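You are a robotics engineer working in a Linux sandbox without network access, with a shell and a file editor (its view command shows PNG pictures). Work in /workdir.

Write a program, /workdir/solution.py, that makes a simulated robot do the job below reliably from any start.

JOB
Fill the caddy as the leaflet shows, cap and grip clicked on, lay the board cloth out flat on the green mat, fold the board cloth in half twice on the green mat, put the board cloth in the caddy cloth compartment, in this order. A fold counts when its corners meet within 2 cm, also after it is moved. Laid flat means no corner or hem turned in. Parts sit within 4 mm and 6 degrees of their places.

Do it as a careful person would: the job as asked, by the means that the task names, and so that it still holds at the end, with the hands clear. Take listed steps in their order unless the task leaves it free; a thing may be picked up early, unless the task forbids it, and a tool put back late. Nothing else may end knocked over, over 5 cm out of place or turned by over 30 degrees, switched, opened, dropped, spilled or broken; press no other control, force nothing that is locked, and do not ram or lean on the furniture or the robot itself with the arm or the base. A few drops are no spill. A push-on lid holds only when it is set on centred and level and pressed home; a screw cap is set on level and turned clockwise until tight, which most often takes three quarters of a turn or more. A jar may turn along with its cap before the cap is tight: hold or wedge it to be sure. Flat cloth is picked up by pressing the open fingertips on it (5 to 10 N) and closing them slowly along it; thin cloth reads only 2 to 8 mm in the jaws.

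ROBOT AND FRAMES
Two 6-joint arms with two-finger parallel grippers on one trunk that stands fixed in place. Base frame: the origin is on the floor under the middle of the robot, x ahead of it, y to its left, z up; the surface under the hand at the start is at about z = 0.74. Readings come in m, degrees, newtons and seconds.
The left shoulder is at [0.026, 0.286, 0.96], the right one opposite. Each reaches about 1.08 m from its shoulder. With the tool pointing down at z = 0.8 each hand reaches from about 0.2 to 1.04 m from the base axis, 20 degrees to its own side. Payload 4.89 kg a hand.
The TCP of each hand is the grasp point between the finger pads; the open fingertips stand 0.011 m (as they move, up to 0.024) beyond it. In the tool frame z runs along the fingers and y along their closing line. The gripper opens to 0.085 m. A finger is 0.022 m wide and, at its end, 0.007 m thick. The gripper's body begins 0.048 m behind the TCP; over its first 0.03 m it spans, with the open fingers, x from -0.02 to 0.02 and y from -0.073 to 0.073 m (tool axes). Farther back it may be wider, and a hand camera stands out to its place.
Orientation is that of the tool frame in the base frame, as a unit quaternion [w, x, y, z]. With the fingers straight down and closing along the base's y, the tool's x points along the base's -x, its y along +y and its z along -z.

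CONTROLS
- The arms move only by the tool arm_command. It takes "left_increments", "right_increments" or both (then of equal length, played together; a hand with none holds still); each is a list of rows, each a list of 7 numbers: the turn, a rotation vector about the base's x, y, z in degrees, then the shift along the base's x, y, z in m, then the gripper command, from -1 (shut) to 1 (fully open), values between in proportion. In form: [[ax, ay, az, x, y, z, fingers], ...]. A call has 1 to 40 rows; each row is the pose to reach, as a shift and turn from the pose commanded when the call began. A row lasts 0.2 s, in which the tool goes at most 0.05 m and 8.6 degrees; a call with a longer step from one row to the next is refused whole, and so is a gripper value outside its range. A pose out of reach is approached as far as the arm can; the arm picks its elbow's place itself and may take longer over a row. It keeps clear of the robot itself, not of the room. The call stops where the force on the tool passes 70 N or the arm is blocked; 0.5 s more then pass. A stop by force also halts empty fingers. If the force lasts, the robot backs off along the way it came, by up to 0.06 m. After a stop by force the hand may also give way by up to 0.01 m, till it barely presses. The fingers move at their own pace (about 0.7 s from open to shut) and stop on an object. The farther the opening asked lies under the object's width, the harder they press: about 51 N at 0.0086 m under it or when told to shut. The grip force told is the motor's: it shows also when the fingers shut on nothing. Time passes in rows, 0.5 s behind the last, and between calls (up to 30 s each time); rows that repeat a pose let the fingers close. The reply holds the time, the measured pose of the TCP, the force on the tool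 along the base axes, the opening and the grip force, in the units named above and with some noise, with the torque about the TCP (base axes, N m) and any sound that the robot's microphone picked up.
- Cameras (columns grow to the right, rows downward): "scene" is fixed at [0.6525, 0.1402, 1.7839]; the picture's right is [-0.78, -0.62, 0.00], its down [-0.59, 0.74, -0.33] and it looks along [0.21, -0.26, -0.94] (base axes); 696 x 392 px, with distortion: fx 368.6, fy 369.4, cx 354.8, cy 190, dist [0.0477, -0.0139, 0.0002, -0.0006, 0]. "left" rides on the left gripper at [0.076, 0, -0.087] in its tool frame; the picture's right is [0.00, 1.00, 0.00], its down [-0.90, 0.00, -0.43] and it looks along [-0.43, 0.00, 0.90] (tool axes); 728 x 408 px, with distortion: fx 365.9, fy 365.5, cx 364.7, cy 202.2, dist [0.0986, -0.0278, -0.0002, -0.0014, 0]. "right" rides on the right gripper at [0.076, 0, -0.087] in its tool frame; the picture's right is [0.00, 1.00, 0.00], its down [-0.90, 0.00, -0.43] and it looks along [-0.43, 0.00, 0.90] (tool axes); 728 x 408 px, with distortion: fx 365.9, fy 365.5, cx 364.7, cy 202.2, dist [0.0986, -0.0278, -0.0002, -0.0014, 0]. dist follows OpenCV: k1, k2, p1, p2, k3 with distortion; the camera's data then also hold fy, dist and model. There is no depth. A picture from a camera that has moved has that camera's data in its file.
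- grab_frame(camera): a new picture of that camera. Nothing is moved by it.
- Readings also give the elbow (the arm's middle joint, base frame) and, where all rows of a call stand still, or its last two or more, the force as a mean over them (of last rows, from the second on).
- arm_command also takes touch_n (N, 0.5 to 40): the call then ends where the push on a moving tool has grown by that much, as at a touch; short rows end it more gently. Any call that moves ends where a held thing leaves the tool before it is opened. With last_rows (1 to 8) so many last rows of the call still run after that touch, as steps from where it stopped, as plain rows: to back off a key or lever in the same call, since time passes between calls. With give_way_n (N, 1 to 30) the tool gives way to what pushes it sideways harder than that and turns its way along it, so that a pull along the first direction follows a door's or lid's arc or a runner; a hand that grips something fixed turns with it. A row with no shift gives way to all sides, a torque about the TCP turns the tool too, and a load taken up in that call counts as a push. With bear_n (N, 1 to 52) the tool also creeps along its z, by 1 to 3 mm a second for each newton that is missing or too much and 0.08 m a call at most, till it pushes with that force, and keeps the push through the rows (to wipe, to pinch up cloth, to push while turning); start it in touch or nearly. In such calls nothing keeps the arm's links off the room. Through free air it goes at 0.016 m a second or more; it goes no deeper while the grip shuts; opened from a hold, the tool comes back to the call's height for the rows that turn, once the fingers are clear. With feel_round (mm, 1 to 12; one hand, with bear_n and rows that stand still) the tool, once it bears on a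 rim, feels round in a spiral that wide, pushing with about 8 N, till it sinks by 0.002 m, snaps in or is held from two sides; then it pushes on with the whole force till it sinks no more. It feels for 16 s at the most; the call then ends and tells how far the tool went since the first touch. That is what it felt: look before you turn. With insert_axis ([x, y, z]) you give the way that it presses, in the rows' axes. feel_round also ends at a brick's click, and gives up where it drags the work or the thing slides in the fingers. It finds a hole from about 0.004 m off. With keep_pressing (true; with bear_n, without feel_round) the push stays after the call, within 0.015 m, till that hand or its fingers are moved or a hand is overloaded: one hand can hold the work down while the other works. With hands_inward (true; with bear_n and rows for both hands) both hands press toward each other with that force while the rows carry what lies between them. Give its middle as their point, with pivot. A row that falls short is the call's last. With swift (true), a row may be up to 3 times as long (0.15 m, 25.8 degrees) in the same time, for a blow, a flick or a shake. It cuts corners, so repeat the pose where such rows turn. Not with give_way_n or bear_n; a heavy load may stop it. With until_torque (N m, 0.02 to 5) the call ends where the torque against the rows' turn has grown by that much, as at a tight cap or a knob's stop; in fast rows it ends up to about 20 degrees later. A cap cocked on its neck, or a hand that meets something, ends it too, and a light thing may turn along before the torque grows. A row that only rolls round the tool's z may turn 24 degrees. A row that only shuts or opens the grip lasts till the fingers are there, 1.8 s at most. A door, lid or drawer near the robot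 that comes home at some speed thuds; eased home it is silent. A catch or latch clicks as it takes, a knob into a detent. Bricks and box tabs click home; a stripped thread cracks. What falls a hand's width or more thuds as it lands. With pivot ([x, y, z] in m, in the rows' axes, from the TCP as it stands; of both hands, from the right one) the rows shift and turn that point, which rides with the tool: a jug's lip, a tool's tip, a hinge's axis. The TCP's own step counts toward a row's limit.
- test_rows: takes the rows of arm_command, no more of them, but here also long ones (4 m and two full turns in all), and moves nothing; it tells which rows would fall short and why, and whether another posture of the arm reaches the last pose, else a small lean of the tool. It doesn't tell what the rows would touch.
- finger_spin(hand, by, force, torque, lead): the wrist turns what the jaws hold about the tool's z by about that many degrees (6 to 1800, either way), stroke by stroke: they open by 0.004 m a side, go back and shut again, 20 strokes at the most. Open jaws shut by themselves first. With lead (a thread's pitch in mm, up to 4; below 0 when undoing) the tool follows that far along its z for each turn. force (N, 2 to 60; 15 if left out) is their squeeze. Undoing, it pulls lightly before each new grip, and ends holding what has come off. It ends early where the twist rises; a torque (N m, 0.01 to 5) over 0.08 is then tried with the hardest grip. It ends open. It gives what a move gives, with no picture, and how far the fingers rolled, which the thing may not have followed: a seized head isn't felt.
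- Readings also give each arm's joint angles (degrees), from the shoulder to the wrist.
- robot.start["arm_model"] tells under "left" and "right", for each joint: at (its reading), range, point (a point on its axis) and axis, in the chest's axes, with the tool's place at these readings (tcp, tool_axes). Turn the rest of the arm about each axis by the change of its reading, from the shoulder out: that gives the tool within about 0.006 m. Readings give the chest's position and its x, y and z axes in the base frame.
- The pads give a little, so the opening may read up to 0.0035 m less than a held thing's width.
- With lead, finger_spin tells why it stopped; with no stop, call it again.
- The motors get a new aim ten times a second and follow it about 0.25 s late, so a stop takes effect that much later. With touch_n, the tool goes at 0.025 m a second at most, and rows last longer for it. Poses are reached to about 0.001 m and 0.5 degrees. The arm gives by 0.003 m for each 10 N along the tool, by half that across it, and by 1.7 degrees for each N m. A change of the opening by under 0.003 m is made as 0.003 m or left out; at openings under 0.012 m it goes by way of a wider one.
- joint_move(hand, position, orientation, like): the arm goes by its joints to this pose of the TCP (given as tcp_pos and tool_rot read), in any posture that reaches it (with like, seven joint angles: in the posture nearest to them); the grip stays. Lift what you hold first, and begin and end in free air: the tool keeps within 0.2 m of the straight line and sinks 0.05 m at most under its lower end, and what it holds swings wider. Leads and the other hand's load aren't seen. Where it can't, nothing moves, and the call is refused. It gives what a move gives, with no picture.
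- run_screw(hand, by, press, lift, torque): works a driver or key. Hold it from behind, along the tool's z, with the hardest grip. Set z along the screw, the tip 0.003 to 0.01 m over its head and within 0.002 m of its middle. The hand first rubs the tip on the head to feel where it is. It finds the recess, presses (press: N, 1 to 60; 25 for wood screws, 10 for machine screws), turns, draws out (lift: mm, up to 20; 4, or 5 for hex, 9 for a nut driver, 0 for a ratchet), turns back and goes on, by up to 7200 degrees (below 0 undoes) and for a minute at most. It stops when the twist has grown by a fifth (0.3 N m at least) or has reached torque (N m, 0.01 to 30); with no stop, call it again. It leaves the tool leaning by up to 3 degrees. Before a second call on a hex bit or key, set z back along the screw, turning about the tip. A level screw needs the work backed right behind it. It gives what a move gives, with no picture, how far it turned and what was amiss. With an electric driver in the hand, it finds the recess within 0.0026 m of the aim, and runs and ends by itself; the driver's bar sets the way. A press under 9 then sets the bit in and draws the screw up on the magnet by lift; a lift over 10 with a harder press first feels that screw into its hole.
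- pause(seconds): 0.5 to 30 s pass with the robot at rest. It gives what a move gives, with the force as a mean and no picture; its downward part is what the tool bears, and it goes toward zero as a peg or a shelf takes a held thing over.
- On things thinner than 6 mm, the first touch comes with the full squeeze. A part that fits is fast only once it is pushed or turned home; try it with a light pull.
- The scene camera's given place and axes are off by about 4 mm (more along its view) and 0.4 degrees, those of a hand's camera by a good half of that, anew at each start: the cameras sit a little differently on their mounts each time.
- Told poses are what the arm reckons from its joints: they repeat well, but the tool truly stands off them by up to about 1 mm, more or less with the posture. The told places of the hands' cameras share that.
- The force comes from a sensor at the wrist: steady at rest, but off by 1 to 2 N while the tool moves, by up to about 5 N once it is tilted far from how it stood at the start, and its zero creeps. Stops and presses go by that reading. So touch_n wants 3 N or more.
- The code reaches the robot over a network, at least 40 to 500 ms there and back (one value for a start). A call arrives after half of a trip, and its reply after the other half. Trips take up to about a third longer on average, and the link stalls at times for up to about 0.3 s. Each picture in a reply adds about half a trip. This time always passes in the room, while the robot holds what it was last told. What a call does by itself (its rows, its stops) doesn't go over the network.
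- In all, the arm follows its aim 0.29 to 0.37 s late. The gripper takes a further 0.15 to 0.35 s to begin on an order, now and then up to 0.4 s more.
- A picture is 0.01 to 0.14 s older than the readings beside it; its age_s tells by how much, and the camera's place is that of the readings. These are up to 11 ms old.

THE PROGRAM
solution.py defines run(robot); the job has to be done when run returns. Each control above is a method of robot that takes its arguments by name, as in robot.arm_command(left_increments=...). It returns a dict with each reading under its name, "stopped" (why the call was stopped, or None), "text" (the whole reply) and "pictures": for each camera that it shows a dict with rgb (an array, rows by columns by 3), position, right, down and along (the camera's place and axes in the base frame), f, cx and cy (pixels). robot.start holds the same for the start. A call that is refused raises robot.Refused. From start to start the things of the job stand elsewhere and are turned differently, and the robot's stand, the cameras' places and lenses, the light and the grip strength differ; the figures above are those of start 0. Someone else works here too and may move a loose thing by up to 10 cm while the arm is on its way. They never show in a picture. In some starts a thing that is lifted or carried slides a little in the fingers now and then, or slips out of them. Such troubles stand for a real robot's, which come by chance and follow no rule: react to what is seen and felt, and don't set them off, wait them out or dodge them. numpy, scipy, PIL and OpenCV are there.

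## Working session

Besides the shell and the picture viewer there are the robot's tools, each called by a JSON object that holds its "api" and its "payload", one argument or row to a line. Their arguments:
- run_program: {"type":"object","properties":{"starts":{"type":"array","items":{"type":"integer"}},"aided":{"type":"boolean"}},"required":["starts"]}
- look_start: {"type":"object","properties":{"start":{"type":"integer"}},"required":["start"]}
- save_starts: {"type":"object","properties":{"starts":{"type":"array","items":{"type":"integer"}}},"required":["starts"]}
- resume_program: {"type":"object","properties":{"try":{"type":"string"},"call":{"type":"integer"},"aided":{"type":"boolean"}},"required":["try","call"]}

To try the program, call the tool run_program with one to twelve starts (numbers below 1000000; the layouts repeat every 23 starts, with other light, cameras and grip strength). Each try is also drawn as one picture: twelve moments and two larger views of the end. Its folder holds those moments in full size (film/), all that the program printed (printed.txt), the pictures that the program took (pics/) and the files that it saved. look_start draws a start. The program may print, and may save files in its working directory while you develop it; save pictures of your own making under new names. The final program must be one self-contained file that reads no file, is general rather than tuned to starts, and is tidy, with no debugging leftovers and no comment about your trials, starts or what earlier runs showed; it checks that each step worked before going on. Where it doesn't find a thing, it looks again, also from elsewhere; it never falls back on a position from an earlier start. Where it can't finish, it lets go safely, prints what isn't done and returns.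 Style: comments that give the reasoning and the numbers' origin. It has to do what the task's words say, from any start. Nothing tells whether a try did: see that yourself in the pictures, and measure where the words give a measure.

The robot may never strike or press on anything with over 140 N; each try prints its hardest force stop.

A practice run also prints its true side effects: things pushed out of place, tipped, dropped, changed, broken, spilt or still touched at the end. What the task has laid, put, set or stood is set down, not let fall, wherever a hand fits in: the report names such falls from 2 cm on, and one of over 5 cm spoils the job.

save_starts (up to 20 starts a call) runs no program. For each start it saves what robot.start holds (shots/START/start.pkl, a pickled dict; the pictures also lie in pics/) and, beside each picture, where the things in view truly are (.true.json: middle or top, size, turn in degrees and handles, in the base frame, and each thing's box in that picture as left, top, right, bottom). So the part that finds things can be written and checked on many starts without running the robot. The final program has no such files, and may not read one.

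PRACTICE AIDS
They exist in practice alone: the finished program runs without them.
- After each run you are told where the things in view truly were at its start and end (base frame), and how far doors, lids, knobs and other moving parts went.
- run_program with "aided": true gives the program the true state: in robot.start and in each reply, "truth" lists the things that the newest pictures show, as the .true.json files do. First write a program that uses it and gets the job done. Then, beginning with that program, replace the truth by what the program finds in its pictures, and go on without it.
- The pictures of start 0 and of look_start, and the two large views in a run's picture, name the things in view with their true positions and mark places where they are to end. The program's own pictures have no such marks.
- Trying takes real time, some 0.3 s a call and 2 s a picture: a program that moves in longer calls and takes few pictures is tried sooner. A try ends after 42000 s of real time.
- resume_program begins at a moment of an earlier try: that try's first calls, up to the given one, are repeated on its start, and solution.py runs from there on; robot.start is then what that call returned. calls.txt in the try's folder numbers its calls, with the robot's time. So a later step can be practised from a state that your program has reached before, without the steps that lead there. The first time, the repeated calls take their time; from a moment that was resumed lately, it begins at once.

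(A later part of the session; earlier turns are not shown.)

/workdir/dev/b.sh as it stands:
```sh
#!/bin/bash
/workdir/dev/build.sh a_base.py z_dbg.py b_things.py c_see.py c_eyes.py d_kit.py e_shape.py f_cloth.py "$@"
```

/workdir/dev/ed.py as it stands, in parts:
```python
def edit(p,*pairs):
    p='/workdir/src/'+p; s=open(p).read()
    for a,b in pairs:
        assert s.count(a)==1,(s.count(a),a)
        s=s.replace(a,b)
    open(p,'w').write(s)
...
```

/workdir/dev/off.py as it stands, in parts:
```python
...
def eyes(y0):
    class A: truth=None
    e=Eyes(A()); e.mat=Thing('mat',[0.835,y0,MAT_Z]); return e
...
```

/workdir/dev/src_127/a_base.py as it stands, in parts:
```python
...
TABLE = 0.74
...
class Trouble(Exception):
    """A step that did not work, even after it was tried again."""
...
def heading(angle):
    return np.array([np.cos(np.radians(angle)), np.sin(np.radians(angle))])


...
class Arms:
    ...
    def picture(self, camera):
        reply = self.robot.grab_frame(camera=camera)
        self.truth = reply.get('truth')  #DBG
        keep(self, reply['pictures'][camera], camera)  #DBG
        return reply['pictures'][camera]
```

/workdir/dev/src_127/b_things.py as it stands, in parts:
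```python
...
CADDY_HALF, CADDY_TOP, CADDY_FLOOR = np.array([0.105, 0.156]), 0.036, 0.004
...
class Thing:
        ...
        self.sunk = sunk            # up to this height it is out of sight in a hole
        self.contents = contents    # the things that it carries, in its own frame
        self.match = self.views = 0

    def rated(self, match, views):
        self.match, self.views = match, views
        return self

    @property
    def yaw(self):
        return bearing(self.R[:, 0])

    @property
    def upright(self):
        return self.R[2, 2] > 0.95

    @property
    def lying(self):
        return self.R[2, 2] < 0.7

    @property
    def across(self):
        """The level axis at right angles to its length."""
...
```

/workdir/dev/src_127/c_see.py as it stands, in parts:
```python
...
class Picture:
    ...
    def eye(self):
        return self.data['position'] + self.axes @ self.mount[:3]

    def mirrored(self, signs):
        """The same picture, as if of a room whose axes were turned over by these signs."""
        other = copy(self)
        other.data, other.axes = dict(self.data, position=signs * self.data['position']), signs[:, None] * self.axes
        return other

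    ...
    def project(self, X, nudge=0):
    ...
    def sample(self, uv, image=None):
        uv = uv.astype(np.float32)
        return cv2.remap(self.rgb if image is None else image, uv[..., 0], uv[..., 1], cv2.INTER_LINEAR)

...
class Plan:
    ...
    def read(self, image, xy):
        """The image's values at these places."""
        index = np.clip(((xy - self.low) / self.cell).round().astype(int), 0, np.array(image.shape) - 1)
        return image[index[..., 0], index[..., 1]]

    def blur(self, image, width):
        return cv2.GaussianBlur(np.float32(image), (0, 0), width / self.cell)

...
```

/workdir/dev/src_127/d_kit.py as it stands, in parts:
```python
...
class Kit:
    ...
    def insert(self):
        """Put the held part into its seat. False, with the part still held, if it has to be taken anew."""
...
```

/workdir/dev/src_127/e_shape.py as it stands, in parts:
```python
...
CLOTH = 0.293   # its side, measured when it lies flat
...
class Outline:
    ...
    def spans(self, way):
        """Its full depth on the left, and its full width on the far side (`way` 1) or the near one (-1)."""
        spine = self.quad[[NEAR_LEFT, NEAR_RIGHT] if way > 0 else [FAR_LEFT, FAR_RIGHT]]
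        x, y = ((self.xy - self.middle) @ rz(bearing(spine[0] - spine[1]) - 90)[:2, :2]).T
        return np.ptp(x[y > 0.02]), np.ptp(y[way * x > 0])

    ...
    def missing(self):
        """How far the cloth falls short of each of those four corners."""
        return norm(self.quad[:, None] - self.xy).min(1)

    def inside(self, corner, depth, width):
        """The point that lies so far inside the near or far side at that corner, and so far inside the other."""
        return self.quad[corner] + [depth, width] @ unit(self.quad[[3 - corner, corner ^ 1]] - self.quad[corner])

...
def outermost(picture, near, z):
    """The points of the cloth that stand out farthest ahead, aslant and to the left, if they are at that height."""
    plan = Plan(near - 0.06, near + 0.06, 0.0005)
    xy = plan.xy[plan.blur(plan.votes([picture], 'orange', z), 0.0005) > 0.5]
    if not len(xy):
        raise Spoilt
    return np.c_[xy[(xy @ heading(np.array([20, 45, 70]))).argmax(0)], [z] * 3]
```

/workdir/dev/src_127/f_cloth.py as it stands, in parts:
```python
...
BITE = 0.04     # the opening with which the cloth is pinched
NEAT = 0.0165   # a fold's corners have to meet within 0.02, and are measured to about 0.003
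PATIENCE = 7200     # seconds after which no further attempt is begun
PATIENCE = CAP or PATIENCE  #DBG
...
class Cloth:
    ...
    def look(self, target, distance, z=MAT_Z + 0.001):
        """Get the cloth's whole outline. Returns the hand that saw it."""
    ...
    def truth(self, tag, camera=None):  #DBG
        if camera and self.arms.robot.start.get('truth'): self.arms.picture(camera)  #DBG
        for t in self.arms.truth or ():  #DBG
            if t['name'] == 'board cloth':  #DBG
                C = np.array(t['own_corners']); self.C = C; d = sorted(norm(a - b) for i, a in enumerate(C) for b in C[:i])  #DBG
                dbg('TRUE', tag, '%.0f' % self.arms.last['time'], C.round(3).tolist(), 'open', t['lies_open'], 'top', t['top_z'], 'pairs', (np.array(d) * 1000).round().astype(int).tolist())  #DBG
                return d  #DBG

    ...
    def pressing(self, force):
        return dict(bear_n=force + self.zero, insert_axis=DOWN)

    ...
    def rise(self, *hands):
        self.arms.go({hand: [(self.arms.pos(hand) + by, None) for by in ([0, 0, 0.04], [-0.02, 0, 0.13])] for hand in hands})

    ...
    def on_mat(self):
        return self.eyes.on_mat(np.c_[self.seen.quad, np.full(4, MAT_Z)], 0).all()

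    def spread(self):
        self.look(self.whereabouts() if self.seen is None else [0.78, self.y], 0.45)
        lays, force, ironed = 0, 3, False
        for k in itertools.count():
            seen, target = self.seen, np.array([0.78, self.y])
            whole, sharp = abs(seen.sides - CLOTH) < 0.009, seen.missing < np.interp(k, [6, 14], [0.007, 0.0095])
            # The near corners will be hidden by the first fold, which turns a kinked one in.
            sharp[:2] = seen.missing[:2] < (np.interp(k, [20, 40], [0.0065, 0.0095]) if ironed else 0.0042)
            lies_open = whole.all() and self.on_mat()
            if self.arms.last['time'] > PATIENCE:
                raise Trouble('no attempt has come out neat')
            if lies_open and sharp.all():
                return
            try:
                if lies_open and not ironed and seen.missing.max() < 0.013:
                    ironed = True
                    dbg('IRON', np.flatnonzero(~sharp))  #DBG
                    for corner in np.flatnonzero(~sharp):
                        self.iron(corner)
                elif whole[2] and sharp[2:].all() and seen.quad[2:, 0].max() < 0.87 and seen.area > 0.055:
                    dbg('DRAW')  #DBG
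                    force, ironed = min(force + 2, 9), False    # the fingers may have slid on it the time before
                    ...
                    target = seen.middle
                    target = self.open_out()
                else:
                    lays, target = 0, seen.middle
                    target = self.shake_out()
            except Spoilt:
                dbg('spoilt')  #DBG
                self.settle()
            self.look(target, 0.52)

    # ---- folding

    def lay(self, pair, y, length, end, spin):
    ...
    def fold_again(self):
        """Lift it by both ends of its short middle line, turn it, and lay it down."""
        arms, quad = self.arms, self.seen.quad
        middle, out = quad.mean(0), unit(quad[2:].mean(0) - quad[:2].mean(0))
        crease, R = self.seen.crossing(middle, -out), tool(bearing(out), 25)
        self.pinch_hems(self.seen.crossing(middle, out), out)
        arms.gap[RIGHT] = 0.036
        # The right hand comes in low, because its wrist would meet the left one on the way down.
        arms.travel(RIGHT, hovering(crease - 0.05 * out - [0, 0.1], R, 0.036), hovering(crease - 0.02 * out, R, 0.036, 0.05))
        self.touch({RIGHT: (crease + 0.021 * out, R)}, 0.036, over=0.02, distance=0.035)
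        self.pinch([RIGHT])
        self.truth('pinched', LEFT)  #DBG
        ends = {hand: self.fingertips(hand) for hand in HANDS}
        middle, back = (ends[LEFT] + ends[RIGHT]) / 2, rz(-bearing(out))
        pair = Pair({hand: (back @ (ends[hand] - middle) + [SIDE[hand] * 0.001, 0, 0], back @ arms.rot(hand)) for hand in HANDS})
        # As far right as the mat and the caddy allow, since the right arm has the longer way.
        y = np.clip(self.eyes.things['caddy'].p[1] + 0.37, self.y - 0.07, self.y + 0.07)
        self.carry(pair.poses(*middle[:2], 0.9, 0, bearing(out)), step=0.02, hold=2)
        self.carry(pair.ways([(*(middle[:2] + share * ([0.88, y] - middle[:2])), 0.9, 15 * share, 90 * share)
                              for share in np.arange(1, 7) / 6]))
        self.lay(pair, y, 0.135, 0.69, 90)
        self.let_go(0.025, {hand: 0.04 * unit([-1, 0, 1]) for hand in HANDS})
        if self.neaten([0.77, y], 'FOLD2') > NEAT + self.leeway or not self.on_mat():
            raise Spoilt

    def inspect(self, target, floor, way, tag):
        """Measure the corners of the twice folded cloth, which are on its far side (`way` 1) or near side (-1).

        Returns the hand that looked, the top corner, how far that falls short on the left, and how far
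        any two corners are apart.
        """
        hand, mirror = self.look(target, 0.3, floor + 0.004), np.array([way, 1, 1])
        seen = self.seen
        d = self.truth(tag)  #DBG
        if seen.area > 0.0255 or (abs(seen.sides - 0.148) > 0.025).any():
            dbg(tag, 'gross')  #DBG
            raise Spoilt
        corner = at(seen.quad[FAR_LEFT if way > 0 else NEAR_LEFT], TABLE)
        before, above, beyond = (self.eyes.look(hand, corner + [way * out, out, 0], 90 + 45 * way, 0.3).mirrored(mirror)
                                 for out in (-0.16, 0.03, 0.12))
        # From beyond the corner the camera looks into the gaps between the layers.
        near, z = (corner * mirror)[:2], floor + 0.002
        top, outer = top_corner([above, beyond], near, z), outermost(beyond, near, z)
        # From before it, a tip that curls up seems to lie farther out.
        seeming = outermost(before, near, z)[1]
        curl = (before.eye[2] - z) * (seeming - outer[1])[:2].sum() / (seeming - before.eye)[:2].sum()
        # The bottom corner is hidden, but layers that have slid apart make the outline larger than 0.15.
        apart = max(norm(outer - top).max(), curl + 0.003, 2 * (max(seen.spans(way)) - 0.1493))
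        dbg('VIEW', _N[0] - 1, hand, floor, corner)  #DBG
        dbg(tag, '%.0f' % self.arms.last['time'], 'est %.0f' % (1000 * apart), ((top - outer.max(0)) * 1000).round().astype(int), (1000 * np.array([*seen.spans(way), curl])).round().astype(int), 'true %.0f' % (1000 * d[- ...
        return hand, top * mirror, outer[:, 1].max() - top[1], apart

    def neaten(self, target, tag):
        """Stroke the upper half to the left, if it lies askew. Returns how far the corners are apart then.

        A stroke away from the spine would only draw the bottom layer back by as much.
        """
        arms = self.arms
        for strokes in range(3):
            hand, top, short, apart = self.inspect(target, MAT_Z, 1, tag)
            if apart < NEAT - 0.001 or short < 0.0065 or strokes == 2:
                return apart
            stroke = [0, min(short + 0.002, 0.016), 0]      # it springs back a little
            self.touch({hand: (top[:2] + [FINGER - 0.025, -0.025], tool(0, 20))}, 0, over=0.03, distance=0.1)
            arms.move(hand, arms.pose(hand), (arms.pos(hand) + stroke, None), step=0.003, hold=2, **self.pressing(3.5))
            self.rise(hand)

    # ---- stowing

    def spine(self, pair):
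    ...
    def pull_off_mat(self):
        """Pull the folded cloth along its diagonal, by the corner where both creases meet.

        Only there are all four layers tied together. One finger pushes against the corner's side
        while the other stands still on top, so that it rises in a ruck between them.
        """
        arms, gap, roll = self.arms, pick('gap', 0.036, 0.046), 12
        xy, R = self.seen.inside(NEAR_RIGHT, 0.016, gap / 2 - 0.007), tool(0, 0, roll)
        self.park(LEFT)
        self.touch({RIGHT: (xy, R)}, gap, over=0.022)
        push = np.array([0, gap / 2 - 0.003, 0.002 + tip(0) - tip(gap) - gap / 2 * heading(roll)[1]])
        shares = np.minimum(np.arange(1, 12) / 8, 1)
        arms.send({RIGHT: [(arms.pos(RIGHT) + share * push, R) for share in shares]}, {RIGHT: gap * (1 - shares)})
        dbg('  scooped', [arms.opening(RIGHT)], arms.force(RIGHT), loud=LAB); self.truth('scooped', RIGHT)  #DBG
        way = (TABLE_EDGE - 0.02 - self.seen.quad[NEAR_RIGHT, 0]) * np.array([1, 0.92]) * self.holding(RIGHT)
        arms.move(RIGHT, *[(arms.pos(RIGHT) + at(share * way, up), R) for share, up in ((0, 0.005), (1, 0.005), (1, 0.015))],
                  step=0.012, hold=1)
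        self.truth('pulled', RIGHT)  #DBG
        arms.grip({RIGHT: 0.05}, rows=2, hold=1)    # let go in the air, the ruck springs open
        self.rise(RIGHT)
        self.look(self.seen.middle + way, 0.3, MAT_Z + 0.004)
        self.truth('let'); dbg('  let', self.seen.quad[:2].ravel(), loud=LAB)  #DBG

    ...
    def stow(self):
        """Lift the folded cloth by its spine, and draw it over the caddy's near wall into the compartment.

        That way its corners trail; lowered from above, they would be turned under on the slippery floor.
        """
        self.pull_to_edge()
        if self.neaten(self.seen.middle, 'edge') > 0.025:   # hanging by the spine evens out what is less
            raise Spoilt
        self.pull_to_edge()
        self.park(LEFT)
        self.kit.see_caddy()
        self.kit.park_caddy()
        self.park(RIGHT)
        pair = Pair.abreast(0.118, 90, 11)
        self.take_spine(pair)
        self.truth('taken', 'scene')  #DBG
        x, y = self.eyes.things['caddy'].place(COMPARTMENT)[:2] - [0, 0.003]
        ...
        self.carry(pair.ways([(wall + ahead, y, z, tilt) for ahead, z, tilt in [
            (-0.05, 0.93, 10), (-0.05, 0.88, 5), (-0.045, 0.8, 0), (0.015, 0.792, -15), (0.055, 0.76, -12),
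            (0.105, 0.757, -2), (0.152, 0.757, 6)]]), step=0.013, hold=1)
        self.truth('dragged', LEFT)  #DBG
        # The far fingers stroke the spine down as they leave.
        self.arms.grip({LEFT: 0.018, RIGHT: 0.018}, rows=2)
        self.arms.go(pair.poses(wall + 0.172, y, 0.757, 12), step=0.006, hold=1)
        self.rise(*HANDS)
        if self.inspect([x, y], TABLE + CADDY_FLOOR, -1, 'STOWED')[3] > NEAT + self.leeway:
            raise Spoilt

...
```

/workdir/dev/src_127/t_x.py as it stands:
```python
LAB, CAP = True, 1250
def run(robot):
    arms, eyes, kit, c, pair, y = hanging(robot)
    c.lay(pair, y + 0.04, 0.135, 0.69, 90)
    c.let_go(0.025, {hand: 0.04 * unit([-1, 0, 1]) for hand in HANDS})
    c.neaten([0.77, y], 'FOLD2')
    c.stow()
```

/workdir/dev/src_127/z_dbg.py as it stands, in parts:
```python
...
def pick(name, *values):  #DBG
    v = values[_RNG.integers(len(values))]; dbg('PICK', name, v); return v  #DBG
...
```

```bash
cd /workdir && cat > /tmp/e1.py <<'EOF'
import sys; sys.path.insert(0,'/workdir/dev')
from ed import *
edit('e_shape.py',
('''    def inside(self, corner, depth, width):''','''    @property
    def dent(self):
        """How far the border draws in between its outermost points, as it does where a hem is tucked under."""
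        hull = cv2.convexHull(np.float32(1000 * self.xy))
        return max(cv2.pointPolygonTest(hull, tuple(1000. * xy), True) for xy in self.xy) / 1000

    def inside(self, corner, depth, width):'''))
s=open('/workdir/src/e_shape.py').read().rstrip('\n')+'''


def gape(picture, corner):
    """How far inside the outermost corner the last lit edge appears, behind the shadow of a raised layer."""
    inward, ways = np.arange(-0.004, 0.04, 0.0005), heading(np.arange(190, 261, 2)).T
    xy = corner[:2] + inward[:, None, None] * ways
    rgb = picture.sample(picture.project(np.dstack([xy, np.full(xy.shape[:2], corner[2])])))
    light = np.log(np.maximum(cv2.blur(rgb[..., 0], (3, 1)), 0.05))
    step = light[4:] - light[:-4]
    edge = step[5:-5] - np.maximum(step[10:], 0) > 0.08     # a wrinkle brightens more gradually
    return np.percentile((edge * inward[7:-7, None]).max(0), 25)
'''
open('/workdir/src/e_shape.py','w').write(s)
edit('f_cloth.py',
('PATIENCE = 7200     # seconds','PATIENCE = 10000    # seconds'),
("arms, gap, roll = self.arms, pick('gap', 0.036, 0.046), 12","arms, gap, roll = self.arms, BITE, 12"),
('''        if self.neaten([0.77, y], 'FOLD2') > NEAT + self.leeway or not self.on_mat():
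            raise Spoilt
''','''        self.tag = 'FOLD2'  #DBG
        self.neaten([0.77, y])
        if not self.on_mat():
            raise Spoilt
'''),
("def inspect(self, target, floor, way, tag):","def inspect(self, target, floor, way):"),
("        d = self.truth(tag)  #DBG\n        if seen.area","        tag = self.tag; d = self.truth(tag)  #DBG\n        if seen.area"),
('''        before, above, beyond = (self.eyes.look(hand, corner + [way * out, out, 0], 90 + 45 * way, 0.3).mirrored(mirror)
                                 for out in (-0.16, 0.03, 0.12))
''','''        above, beyond = (self.eyes.look(hand, corner + [way * out, out, 0], 90 + 45 * way, 0.3).mirrored(mirror)
                         for out in (0.03, 0.12))
'''),
('''        # From before it, a tip that curls up seems to lie farther out.
        seeming = outermost(before, near, z)[1]
        curl = (before.eye[2] - z) * (seeming - outer[1])[:2].sum() / (seeming - before.eye)[:2].sum()
''',''),
("curl + 0.003, 2 * (max","gape(beyond, outer[1]), 2 * (max"),
("[*seen.spans(way), curl]","[*seen.spans(way), gape(beyond, outer[1])]"),
('''    def neaten(self, target, tag):
        """Stroke the upper half to the left, if it lies askew. Returns how far the corners are apart then.
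''','''    def neaten(self, target):
        """Make sure that the corners meet. If the upper half lies askew, stroke it to the left.
'''),
('''            if apart < NEAT - 0.001 or short < 0.0065 or strokes == 2:
                return apart
''','''            if apart < NEAT - 0.001 or short < 0.0065 or strokes == 2:
                break
'''),
('''step=0.003, hold=2, **self.pressing(3.5))
            self.rise(hand)
''','''step=0.003, hold=2, **self.pressing(3.5))
            self.rise(hand)
        if apart > NEAT + self.leeway:
            raise Spoilt
'''),
('''        if self.neaten(self.seen.middle, 'edge') > 0.025:   # hanging by the spine evens out what is less
            raise Spoilt
''','''        self.tag = 'edge'  #DBG
        self.neaten(self.seen.middle)
'''),
('''        if self.inspect([x, y], TABLE + CADDY_FLOOR, -1, 'STOWED')[3]''','''        self.tag = 'STOWED'  #DBG
        if self.inspect([x, y], TABLE + CADDY_FLOOR, -1)[3]'''),
('''        lays, force, ironed = 0, 3, False
        for k in itertools.count():
            seen, target = self.seen, np.array([0.78, self.y])
            whole, sharp = abs(seen.sides - CLOTH) < 0.009, seen.missing < np.interp(k, [6, 14], [0.007, 0.0095])
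            # The near corners will be hidden by the first fold, which turns a kinked one in.
            sharp[:2] = seen.missing[:2] < (np.interp(k, [20, 40], [0.0065, 0.0095]) if ironed else 0.0042)
            lies_open = whole.all() and self.on_mat()
            if self.arms.last['time'] > PATIENCE:
                raise Trouble('no attempt has come out neat')
            if lies_open and sharp.all():
                return
''','''        lays, force, ironed, near_misses = 0, 3, False, 0
        while self.arms.last['time'] < PATIENCE:
            seen, target = self.seen, np.array([0.78, self.y])
            # Blur and a tip's droop take up to 0.007 off a corner, and a hem waves by as much.
            slack = np.interp(near_misses, [6, 14], [0, 0.0025])
            whole, sharp = abs(seen.sides - CLOTH) < 0.009, seen.missing < 0.007 + slack
            # The near corners will be hidden by the first fold, which turns a kinked one in.
            sharp[:2] = seen.missing[:2] < (0.0065 + slack if ironed else 0.0042)
            lies_open = whole.all() and seen.dent < 0.0075 and self.on_mat()
            if lies_open and sharp.all():
                return
            near_misses += lies_open
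'''),
('''            self.look(target, 0.52)

    # ---- folding''','''            self.look(target, 0.52)
        raise Trouble('no attempt has come out neat')

    # ---- folding'''),
)
EOF
python3 /tmp/e1.py && sed -i "s/c.neaten(\[0.77, y\], 'FOLD2')/c.tag = 'FOLD2'; c.neaten([0.77, y])/" src/t_x.py && dev/b.sh t_lab.py t_x.py && cat src/b_things.py src/c_see.py
```

```text
2504 ../solution.py
# ---------------------------------------------------------------- the things of the kit
# Sizes were measured in close-ups from the hand camera. Each thing's origin is the middle
# of its foot, with z up.

def ring(radius, z, x=0., y=0., count=32):
    angles = np.arange(count) * 2 * np.pi / count
    return np.stack([x + radius * np.cos(angles), y + radius * np.sin(angles), z + 0 * angles], 1)


def balls_along(xs, ys, zs, radius):
    points = grid(xs, ys, zs)
    return np.c_[points, np.full(len(points), radius)]


class Shape:
    """A part: its convex outline, the balls that stand for it as an obstacle, and its grip."""

    def __init__(self, colour, outline, balls, width, height, length=None, grip_z=None,
                 plain=(), printed=(), foot=-1.):
        self.colour, self.outline, self.balls = colour, outline, balls
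        self.width, self.height = width, height
        self.length = length     # boxes only: along their x
        self.grip_z = grip_z     # tall parts only: where the TCP takes them
        self.plain = plain       # round parts only: heights that show the pure colour
        self.printed = printed   # spans of height where print or a white piece breaks the outline
        self.foot = foot         # seen from above, the outline below this is lost in glare and shadow


def box_shape(colour, height, inset=0.):
    half = np.array([0.0545, 0.0235])
    outline = np.vstack([grid(*np.outer(half - inset, [-1, 1]), [0]),
                         grid(*np.outer(half, [-1, 1]), [0.008, height])])
    balls = balls_along(np.linspace(-0.047, 0.047, 7), [-0.016, 0, 0.016], [0.014], 0.009)
    return Shape(colour, outline, balls, 2 * half[1], height, length=2 * half[0], foot=height - 0.005)


def round_shape(colour, profile, height, **more):
    radius = max(r for r, _ in profile)
    zs = np.arange(height - 0.006, 0, -0.012)
    balls = balls_along([0], [0], zs, radius)
    balls[:, 3] = np.interp(zs, [z for _, z in profile], [r for r, _ in profile])
    outline = np.vstack([ring(r, z) for r, z in profile])
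    return Shape(colour, outline, balls, 2 * radius, height, **more)


PENS = ('black pen', 'blue pen', 'red pen', 'green pen')
PEN_BAND = 0.098    # the white ring under a pen's cap
SHAPES = {
    'pad': box_shape('black', 0.014, inset=0.0009),
    'grip': box_shape('yellow', 0.022),
    'bottle': round_shape('teal', [(0.02, 0.001), (0.02, 0.076), (0.0175, 0.084), (0.0125, 0.089)],
                          0.116, grip_z=0.076, plain=(0.01, 0.07, 0.08),
                          printed=[(0.008, 0.062), (0.086, 1)], foot=0.01),
    'cap': round_shape('teal', [(0.0125, 0), (0.0125, 0.029), (0.0115, 0.03)], 0.03, plain=(0.01, 0.028)),
    **{pen: round_shape(pen.split()[0], [(0.0078, 0), (0.0078, 0.131), (0.0065, 0.134)], 0.134,
                        grip_z=0.121, plain=(0.115, 0.135), printed=[(0.029, 0.104)], foot=0.029)
       for pen in PENS},
}
BOTTLE_NECK = np.vstack([ring(0.012, 0.089), ring(0.011, 0.103), ring(0.006, 0.116)])
RACK_FLOOR, RACK_TOP = 0.005, 0.031

# The caddy: a cloth compartment at -y, and at +y a block with the holes.
CADDY_HALF, CADDY_TOP, CADDY_FLOOR = np.array([0.105, 0.156]), 0.036, 0.004
COMPARTMENT = np.array([0., -0.052, CADDY_FLOOR])
RECESS, BOTTLE_HOLE = np.array([-0.0342, 0.0815, 0.031]), np.array([0.074, 0.104, 0.005])
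PEN_HOLES = [np.array([-0.082 + 0.036 * k, 0.134, 0.005]) for k in range(4)]
DOTS = [at(hole - [0, 0.0174, 0], CADDY_TOP) for hole in PEN_HOLES]
CADDY_MARKS = [*(ring(0.00865, CADDY_TOP - 0.001, *hole[:2]) for hole in PEN_HOLES),
               *(ring(0.0043, CADDY_TOP, *dot[:2]) for dot in DOTS),
               ring(0.021, CADDY_TOP - 0.001, *BOTTLE_HOLE[:2])]
MAT_HALF, MAT_Z = np.array([0.183, 0.167]), TABLE + 0.002
CADDY_BALLS = np.vstack([
    balls_along([-0.102, 0.102], np.arange(-0.153, 0.05, 0.017), [0.026], 0.006),
    balls_along(np.linspace(-0.102, 0.102, 13), [-0.153], [0.026], 0.006),
    balls_along(np.linspace(-0.095, 0.095, 10), np.linspace(0.057, 0.146, 5), [0.024], 0.012)])


class Thing:
    def __init__(self, name, p, R=None, sunk=-1., contents=()):
        self.name, self.p = name, np.array(p, float)
        self.R = np.eye(3) if R is None else R
        self.shape = SHAPES.get(name)
        self.sunk = sunk            # up to this height it is out of sight in a hole
        self.contents = contents    # the things that it carries, in its own frame
        self.match = self.views = 0

    def rated(self, match, views):
        self.match, self.views = match, views
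        return self

    @property
    def yaw(self):
        return bearing(self.R[:, 0])

    @property
    def upright(self):
        return self.R[2, 2] > 0.95

    @property
    def lying(self):
        return self.R[2, 2] < 0.7

    @property
    def across(self):
        """The level axis at right angles to its length."""
        return unit(np.cross(UP, self.R[:, 0 if self.shape.length else 2]))

    @property
    def middle(self):
        return self.place([0, 0, self.shape.height / 2] if self.shape else [0, 0, 0])

    def place(self, local):
        """Points of the thing's own frame in the base frame."""
        return self.p + np.asarray(local, float) @ self.R.T

    def posed(self, p, R):
        return Thing(self.name, p, R, self.sunk, self.contents)

    def out_of(self, p, R):
        """This thing, given in the frame (p, R), in the base frame."""
        return self.posed(p + R @ self.p, R @ self.R)

    def into(self, p, R):
        return self.posed(R.T @ (self.p - p), R.T @ self.R)

    def carried(self):
        return [thing.out_of(self.p, self.R) for thing in self.contents]

    def moved(self, by):
        """The same thing, shifted by[:3] and turned by[3:] about its middle."""
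        swing, middle = turn(by[3:]), self.middle
        return self.posed(middle + by[:3] + swing @ (self.p - middle), swing @ self.R)

    def pieces(self):
        """The convex pieces by which it is known in a picture, with their colours."""
        if self.name == 'caddy':
            return [(mark, 'mark') for mark in CADDY_MARKS]
        if self.name == 'mat':
            return [(grid(*np.outer(MAT_HALF, [-1, 1]), [0]), 'mat')]
        return [(self.shape.outline, self.shape.colour)]

    def hides(self, other, eye):
        return (self.shape is not None and self.name != other.name
                and (other.shape is None or norm(self.middle - eye) < norm(other.middle - eye)))

    def balls(self):
        local = CADDY_BALLS if self.name == 'caddy' else self.shape.balls
        return np.c_[self.place(local[:, :3]), local[:, 3]]


def room_between(balls, others):
    if not len(others):
        return 1.
    return (norm(balls[:, None, :3] - others[:, :3]) - balls[:, None, 3] - others[:, 3]).min()
# ---------------------------------------------------------------- pictures

def looks(colour, rgb):
    """Which pixels have this colour. They are scaled so that the bare table reads 1, 1, 1.

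    On that scale the grip reads 1.1, 0.87, 0.24, the cloth 0.88, 0.46, 0.21, the bottle
    0.28, 0.69, 0.68, the mat 0.29, 0.46, 0.39, the caddy 0.72, 0.75, 0.8 and the pad 0.3.
    """
    total = rgb.sum(-1) + 0.05
    r, g, b = (rgb[..., k] / total for k in range(3))
    return {
        'yellow': lambda: (g - b > 0.15) & (g > 0.66 * r) & (r > g),
        'orange': lambda: (r - g > 0.12) & (g - b > 0.03) & (g < 0.68 * r),
        'red': lambda: (r - g > 0.2) & (g - b < 0.06),
        'green': lambda: (g - b > 0.13) & (g - r > 0.15),
        'blue': lambda: b - np.maximum(r, g) > 0.12,
        'teal': lambda: (b - r > 0.145) & (g - r > 0.13) & (b - g < 0.08),
        'mat': lambda: (g - r > 0.07) & (b - r < 0.16) & (g - b > 0.02) & (g - b < 0.15),
        'black': lambda: (total < 1.55) & (abs(g - r) < 0.06) & (abs(b - g) < 0.06),
        'ink': lambda: total < 1.9,
        'grey': lambda: (total > 1.2) & (b - r > 0.018) & (b - r < 0.08) & (abs(2 * g - r - b) < 0.04),
    }[colour]()


def tint(colour, rgb):
    """How much of the colour there is: 0 for any grey, about 1 for the thing that has it."""
    r, g, b = np.moveaxis(rgb, -1, 0) / (rgb.sum(-1) + 0.05)
    return {'yellow': (np.minimum(r, g) - b) / 0.23, 'teal': (np.minimum(g, b) - r) / 0.2,
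            'red': (r - np.maximum(g, b)) / 0.45, 'green': (g - np.maximum(r, b)) / 0.2,
            'blue': (b - np.maximum(r, g)) / 0.35, 'mat': (g - r) / 0.16}[colour]


def border(colour, inside, outside):
    """Whether a step from one colour to the next can be the border of a thing of that colour."""
    if colour == 'mark':    # a hole or a dot, in the caddy's plain top
        return (inside.min(-1) < 0.8 * outside.min(-1)) & (outside.min(-1) > 0.7 * outside.max(-1))
    if colour == 'black':   # also against the mat, and against the caddy's shaded walls
        return (looks('ink', inside) & (inside.min(-1) > 0.7 * inside.max(-1))
                & ((outside.sum(-1) > 1.3 * inside.sum(-1)) | looks('mat', outside)))
    # Glossy sides, seen at a glance, keep only a third of their colour.
    return (tint(colour, inside) > 0.27) & (tint(colour, outside) < 0.55 * tint(colour, inside))


class Picture:
    """A camera's picture. `mount` is that camera's error: three shifts, three turns."""

    def __init__(self, data, mount, hand=None):
        self.data, self.mount = data, mount
        self.axes = np.stack([data['right'], data['down'], data['along']], 1)
        rgb = cv2.GaussianBlur(data['rgb'].astype(np.float32), (0, 0), 0.7)
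        plain = rgb[rgb.min(2) > 0.7 * rgb.max(2)]
        level = plain.sum(1)
        low, high = np.percentile(level, [65, 92])
        self.rgb = rgb / np.median(plain[(level >= low) & (level <= high)], 0)
        self.size = np.array(rgb.shape[1::-1])
        self.free = np.ones(rgb.shape[:2], np.uint8)    # not covered by the hand's own fingers
        if hand:
            p, R, gap = hand
            for side in (-1, 1):
                pad = grid([-0.012, 0.012], [gap / 2 - 0.001, gap / 2 + 0.009], [tip(gap) + 0.001, -0.02])
                link = np.vstack([grid([-0.013, 0.013], [gap / 2 - 0.001, gap / 2 + 0.019], [tip(gap) - 0.022]),
                                  grid([-0.021, 0.021], [gap / 2 - 0.008, gap / 2 + 0.02], [tip(gap) - 0.04]),
                                  grid([-0.021, 0.021], [gap / 2 - 0.02, 0.075], [-0.06])])
                for points in (pad, link):
                    self.cover(self.free, p + points * [1, side, 1] @ R.T)

    @property
    def eye(self):
        return self.data['position'] + self.axes @ self.mount[:3]

    def mirrored(self, signs):
        """The same picture, as if of a room whose axes were turned over by these signs."""
        other = copy(self)
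        other.data, other.axes = dict(self.data, position=signs * self.data['position']), signs[:, None] * self.axes
        return other

    def rays(self, X, nudge=0):
        """Points in the camera's own frame."""
        mount = self.mount + nudge
        return ((X - self.data['position']) @ self.axes - mount[:3]) @ turn(mount[3:])

    def project(self, X, nudge=0):
        d = self.rays(np.asarray(X, float), nudge)
        x, y = (d[..., k] / np.maximum(d[..., 2], 1e-3) for k in (0, 1))
        k1, k2, p1, p2, _ = self.data['dist']
        r2 = np.minimum(x * x + y * y, 2.)    # the lens's formula turns back outside the picture
        k = 1 + r2 * (k1 + r2 * k2)
        u = x * k + 2 * p1 * x * y + p2 * (r2 + 2 * np.minimum(x * x, 2))
        v = y * k + 2 * p2 * x * y + p1 * (r2 + 2 * np.minimum(y * y, 2))
        return np.stack([self.data['f'] * u + self.data['cx'],
                         self.data['fy'] * v + self.data['cy']], -1).clip(-3000, 3000)

    def cover(self, mask, X):
        cv2.fillConvexPoly(mask, cv2.convexHull(self.project(X).round().astype(np.int32)), 0)

    def sample(self, uv, image=None):
        uv = uv.astype(np.float32)
        return cv2.remap(self.rgb if image is None else image, uv[..., 0], uv[..., 1], cv2.INTER_LINEAR)

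    def outline(self, thing, points, colour, reach, free):
        """Points of a convex piece's outline, their normals, and how far off the picture has them."""
        d = self.rays(thing.place(points))
        if d[:, 2].min() < 0.02:
            return None
        flat = self.data['f'] * d[:, :2] / d[:, 2:]
        a = cv2.convexHull(flat.astype(np.float32), returnPoints=False)[:, 0]
        b = np.roll(a, -1)
        ends = np.cumsum(norm(flat[b] - flat[a]))
        along = np.arange(0.5, ends[-1], 3.)
        k = np.searchsorted(ends, along)
        share = 1 - (ends[k] - along) / norm(flat[b] - flat[a])[k]
        local = points[a[k]] + share[:, None] * (points[b[k]] - points[a[k]])
        normal = unit(flat[b] - flat[a])[k] @ [[0, -1], [1, 0]]
        uv = self.project(thing.place(local))
        shown = self.sample(uv[:, None] + normal[:, None] * [[-3], [3]], free).min(1) > 0
        clear = local[:, 2] >= max(thing.sunk, thing.shape.foot if thing.shape and thing.R[2, 2] > 0.99 else -1)
        for low, high in thing.shape.printed if thing.shape else ():
            clear &= (local[:, 2] < low) | (local[:, 2] > high)
        shown &= clear
        if not shown.any():
            return None
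        local, normal, uv = local[shown], normal[shown], uv[shown]
        t = np.arange(-reach - 2, reach + 2.1, 0.5)
        rgb = self.sample(uv[:, None] + normal[:, None] * t[:, None])
        step = norm(rgb[:, 6:-2] - rgb[:, 2:-6])
        t = t[4:-4]
        score = step * border(colour, rgb[:, :-8], rgb[:, 8:]) * np.exp(-0.5 * (t / reach) ** 2)
        # The edge lies at the middle of the steepest stretch.
        near = abs(t - t[score.argmax(1)][:, None]) < 1.6
        weight = near * np.maximum(step - 0.5 * (step * near).max(1, keepdims=True), 0) + 1e-9
        offset = (weight * t).sum(1) / weight.sum(1)
        found = score.max(1) > 0.015
        if colour == 'black':   # a line of shadow is dark as well, but only for a pixel or two
            found &= border(colour, *self.sample(uv[:, None] + normal[:, None] * (offset[:, None] + [-6, 2])[..., None]).swapaxes(0, 1))
        return local, normal, np.where(found, offset, np.nan), shown.sum() / clear.sum()


# How far a fit may move a thing from its first guess: three shifts, three turns.
STANDING = (0.05, 0.05, 1e-5, 0.005, 0.005, 20)
LYING = (0.05, 0.05, 0.003, 0.5, 0.5, 20)           # on the table, the mat or the caddy's floor
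ANY_WAY = (0.05, 0.05, 0.02, 20, 20, 20)
IN_HAND = (0.0003, 0.0003, 0.01, 0.2, 0.2, 0.2)     # what slides, slides down


def fit(thing, pictures, freedom, others=(), reaches=(8, 5, 3, 2.5), calibrate=False):
    """Move a thing until its outline lies on the pictures' edges.

    `others` may hide it. With `calibrate` the camera's mount is fitted too. The result has
    `match`, the share of its outline in view that lies on an edge, and `views`, the sum over
    the pictures and its pieces of the share that is in view.
    """
    frees = []
    for picture in pictures:
        frees.append(picture.free.copy())
        for other in [*others, *thing.carried()]:
            if other.hides(thing, picture.eye):
                picture.cover(frees[-1], other.place(other.shape.outline))
        for bottle in (other for other in [thing, *others] if other.name == 'bottle'):
            picture.cover(frees[-1], bottle.place(BOTTLE_NECK))
    # The mounts are off by some 2.5 mm and 0.25 degrees.
    sigma = np.array([*freedom, *([0.003] * 3 + [0.3] * 3 if calibrate else [])])
    nudges = np.diag(np.tile([1e-4] * 3 + [0.05] * 3, len(sigma) // 6))
    total = np.zeros(len(sigma))
    for reach in reaches:
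        slopes, offsets, views = [], [], []
        for picture, free in zip(pictures, frees):
            found = [picture.outline(thing, points, colour, reach, free) for points, colour in thing.pieces()]
            found = [f for f in found if f is not None]
            if found:
                local, normal, offset = (np.concatenate([f[k] for f in found]) for k in range(3))
                uv = picture.project(thing.place(local))
                slopes.append(np.stack([
                    ((picture.project(thing.moved(n[:6]).place(local), n[6:] if calibrate else 0) - uv)
                     * normal).sum(1) / n.sum() for n in nudges], 1))
                offsets.append(offset)
                views.append(sum(f[3] for f in found))
        if not offsets:
            return thing.rated(0, 0)
        J, r = np.vstack(slopes), np.concatenate(offsets)
        count, J, r = len(r), J[~np.isnan(r)], r[~np.isnan(r)]
        step = np.zeros(len(sigma))
        for scale in np.array([1, 0.5, 0.3, 0.3]) * reach:
            weight = 0.5 / (1 + ((r - J @ step) / scale) ** 2) ** 2
            step = np.linalg.solve(J.T * weight @ J + np.diag(sigma ** -2.),
                                   J.T @ (weight * r) - total / sigma ** 2)
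        thing, total = thing.moved(step[:6]), total + step
        if calibrate:
            pictures[0].mount += step[6:]
    # Shadows add some 0.7 mm to the picture's own blur, and the dark gap round the seated pad 2 mm.
    blur = 0.002 if thing.name == 'pad' and thing.sunk > 0 else 0.0007
    slack = 0.55 * reach + blur * pictures[-1].data['f'] / norm(thing.p - pictures[-1].eye)
    return thing.rated(np.sum(abs(r - J @ step) < slack) / count, sum(views))


class Plan:
    """A grid over the table, on which pictures are laid as seen from straight above."""

    def __init__(self, low, high, cell):
        self.low, self.cell = np.array(low[:2], float), cell
        xs, ys = (np.arange(low[k], high[k], cell) for k in (0, 1))
        self.xy = grid(xs, ys).reshape(len(xs), len(ys), 2)

    def where(self, picture, z):
        return picture.project(np.dstack([self.xy, np.full(self.xy.shape[:2], z)]))

    def votes(self, pictures, colour, z):
        """For each cell, the share of the pictures that has the colour at this height."""
        yes, shown = 0, 0
        for picture in pictures:
            uv = self.where(picture, z)
            free = picture.sample(uv, picture.free) > 0
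            yes, shown = yes + (looks(colour, picture.sample(uv)) & free), shown + 1. * free
        return (yes / np.maximum(shown, 1)).astype(np.float32)

    def read(self, image, xy):
        """The image's values at these places."""
        index = np.clip(((xy - self.low) / self.cell).round().astype(int), 0, np.array(image.shape) - 1)
        return image[index[..., 0], index[..., 1]]

    def blur(self, image, width):
        return cv2.GaussianBlur(np.float32(image), (0, 0), width / self.cell)

    def disc(self, radius):
        size = 2 * round(radius / self.cell) + 1
        return cv2.getStructuringElement(cv2.MORPH_ELLIPSE, (size, size))

    def peaks(self, score, count, apart):
        top = (score == cv2.dilate(score, self.disc(apart))) & (score > 0.3 * score.max()) & (score > 0)
        return self.xy[top][np.argsort(-score[top])[:count]]

    def patches(self, mask, least, bridge):
        """The cells of each patch of at least that area, the largest first. Gaps are bridged."""
        mask = cv2.morphologyEx(np.uint8(mask), cv2.MORPH_CLOSE, self.disc(bridge / 2))
        _, labels, stats, _ = cv2.connectedComponentsWithStats(mask)
        areas = stats[1:, cv2.CC_STAT_AREA] * self.cell ** 2
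        return [self.xy[labels == k + 1] for k in np.argsort(-areas) if areas[k] >= least]


def rectangle(xy):
    """The middle of the smallest rectangle round these points, and its long side's bearing."""
    corners = cv2.boxPoints(cv2.minAreaRect(xy.astype(np.float32)))
    return corners.mean(0), bearing(max(corners[1:3] - corners[:2], key=norm))
```

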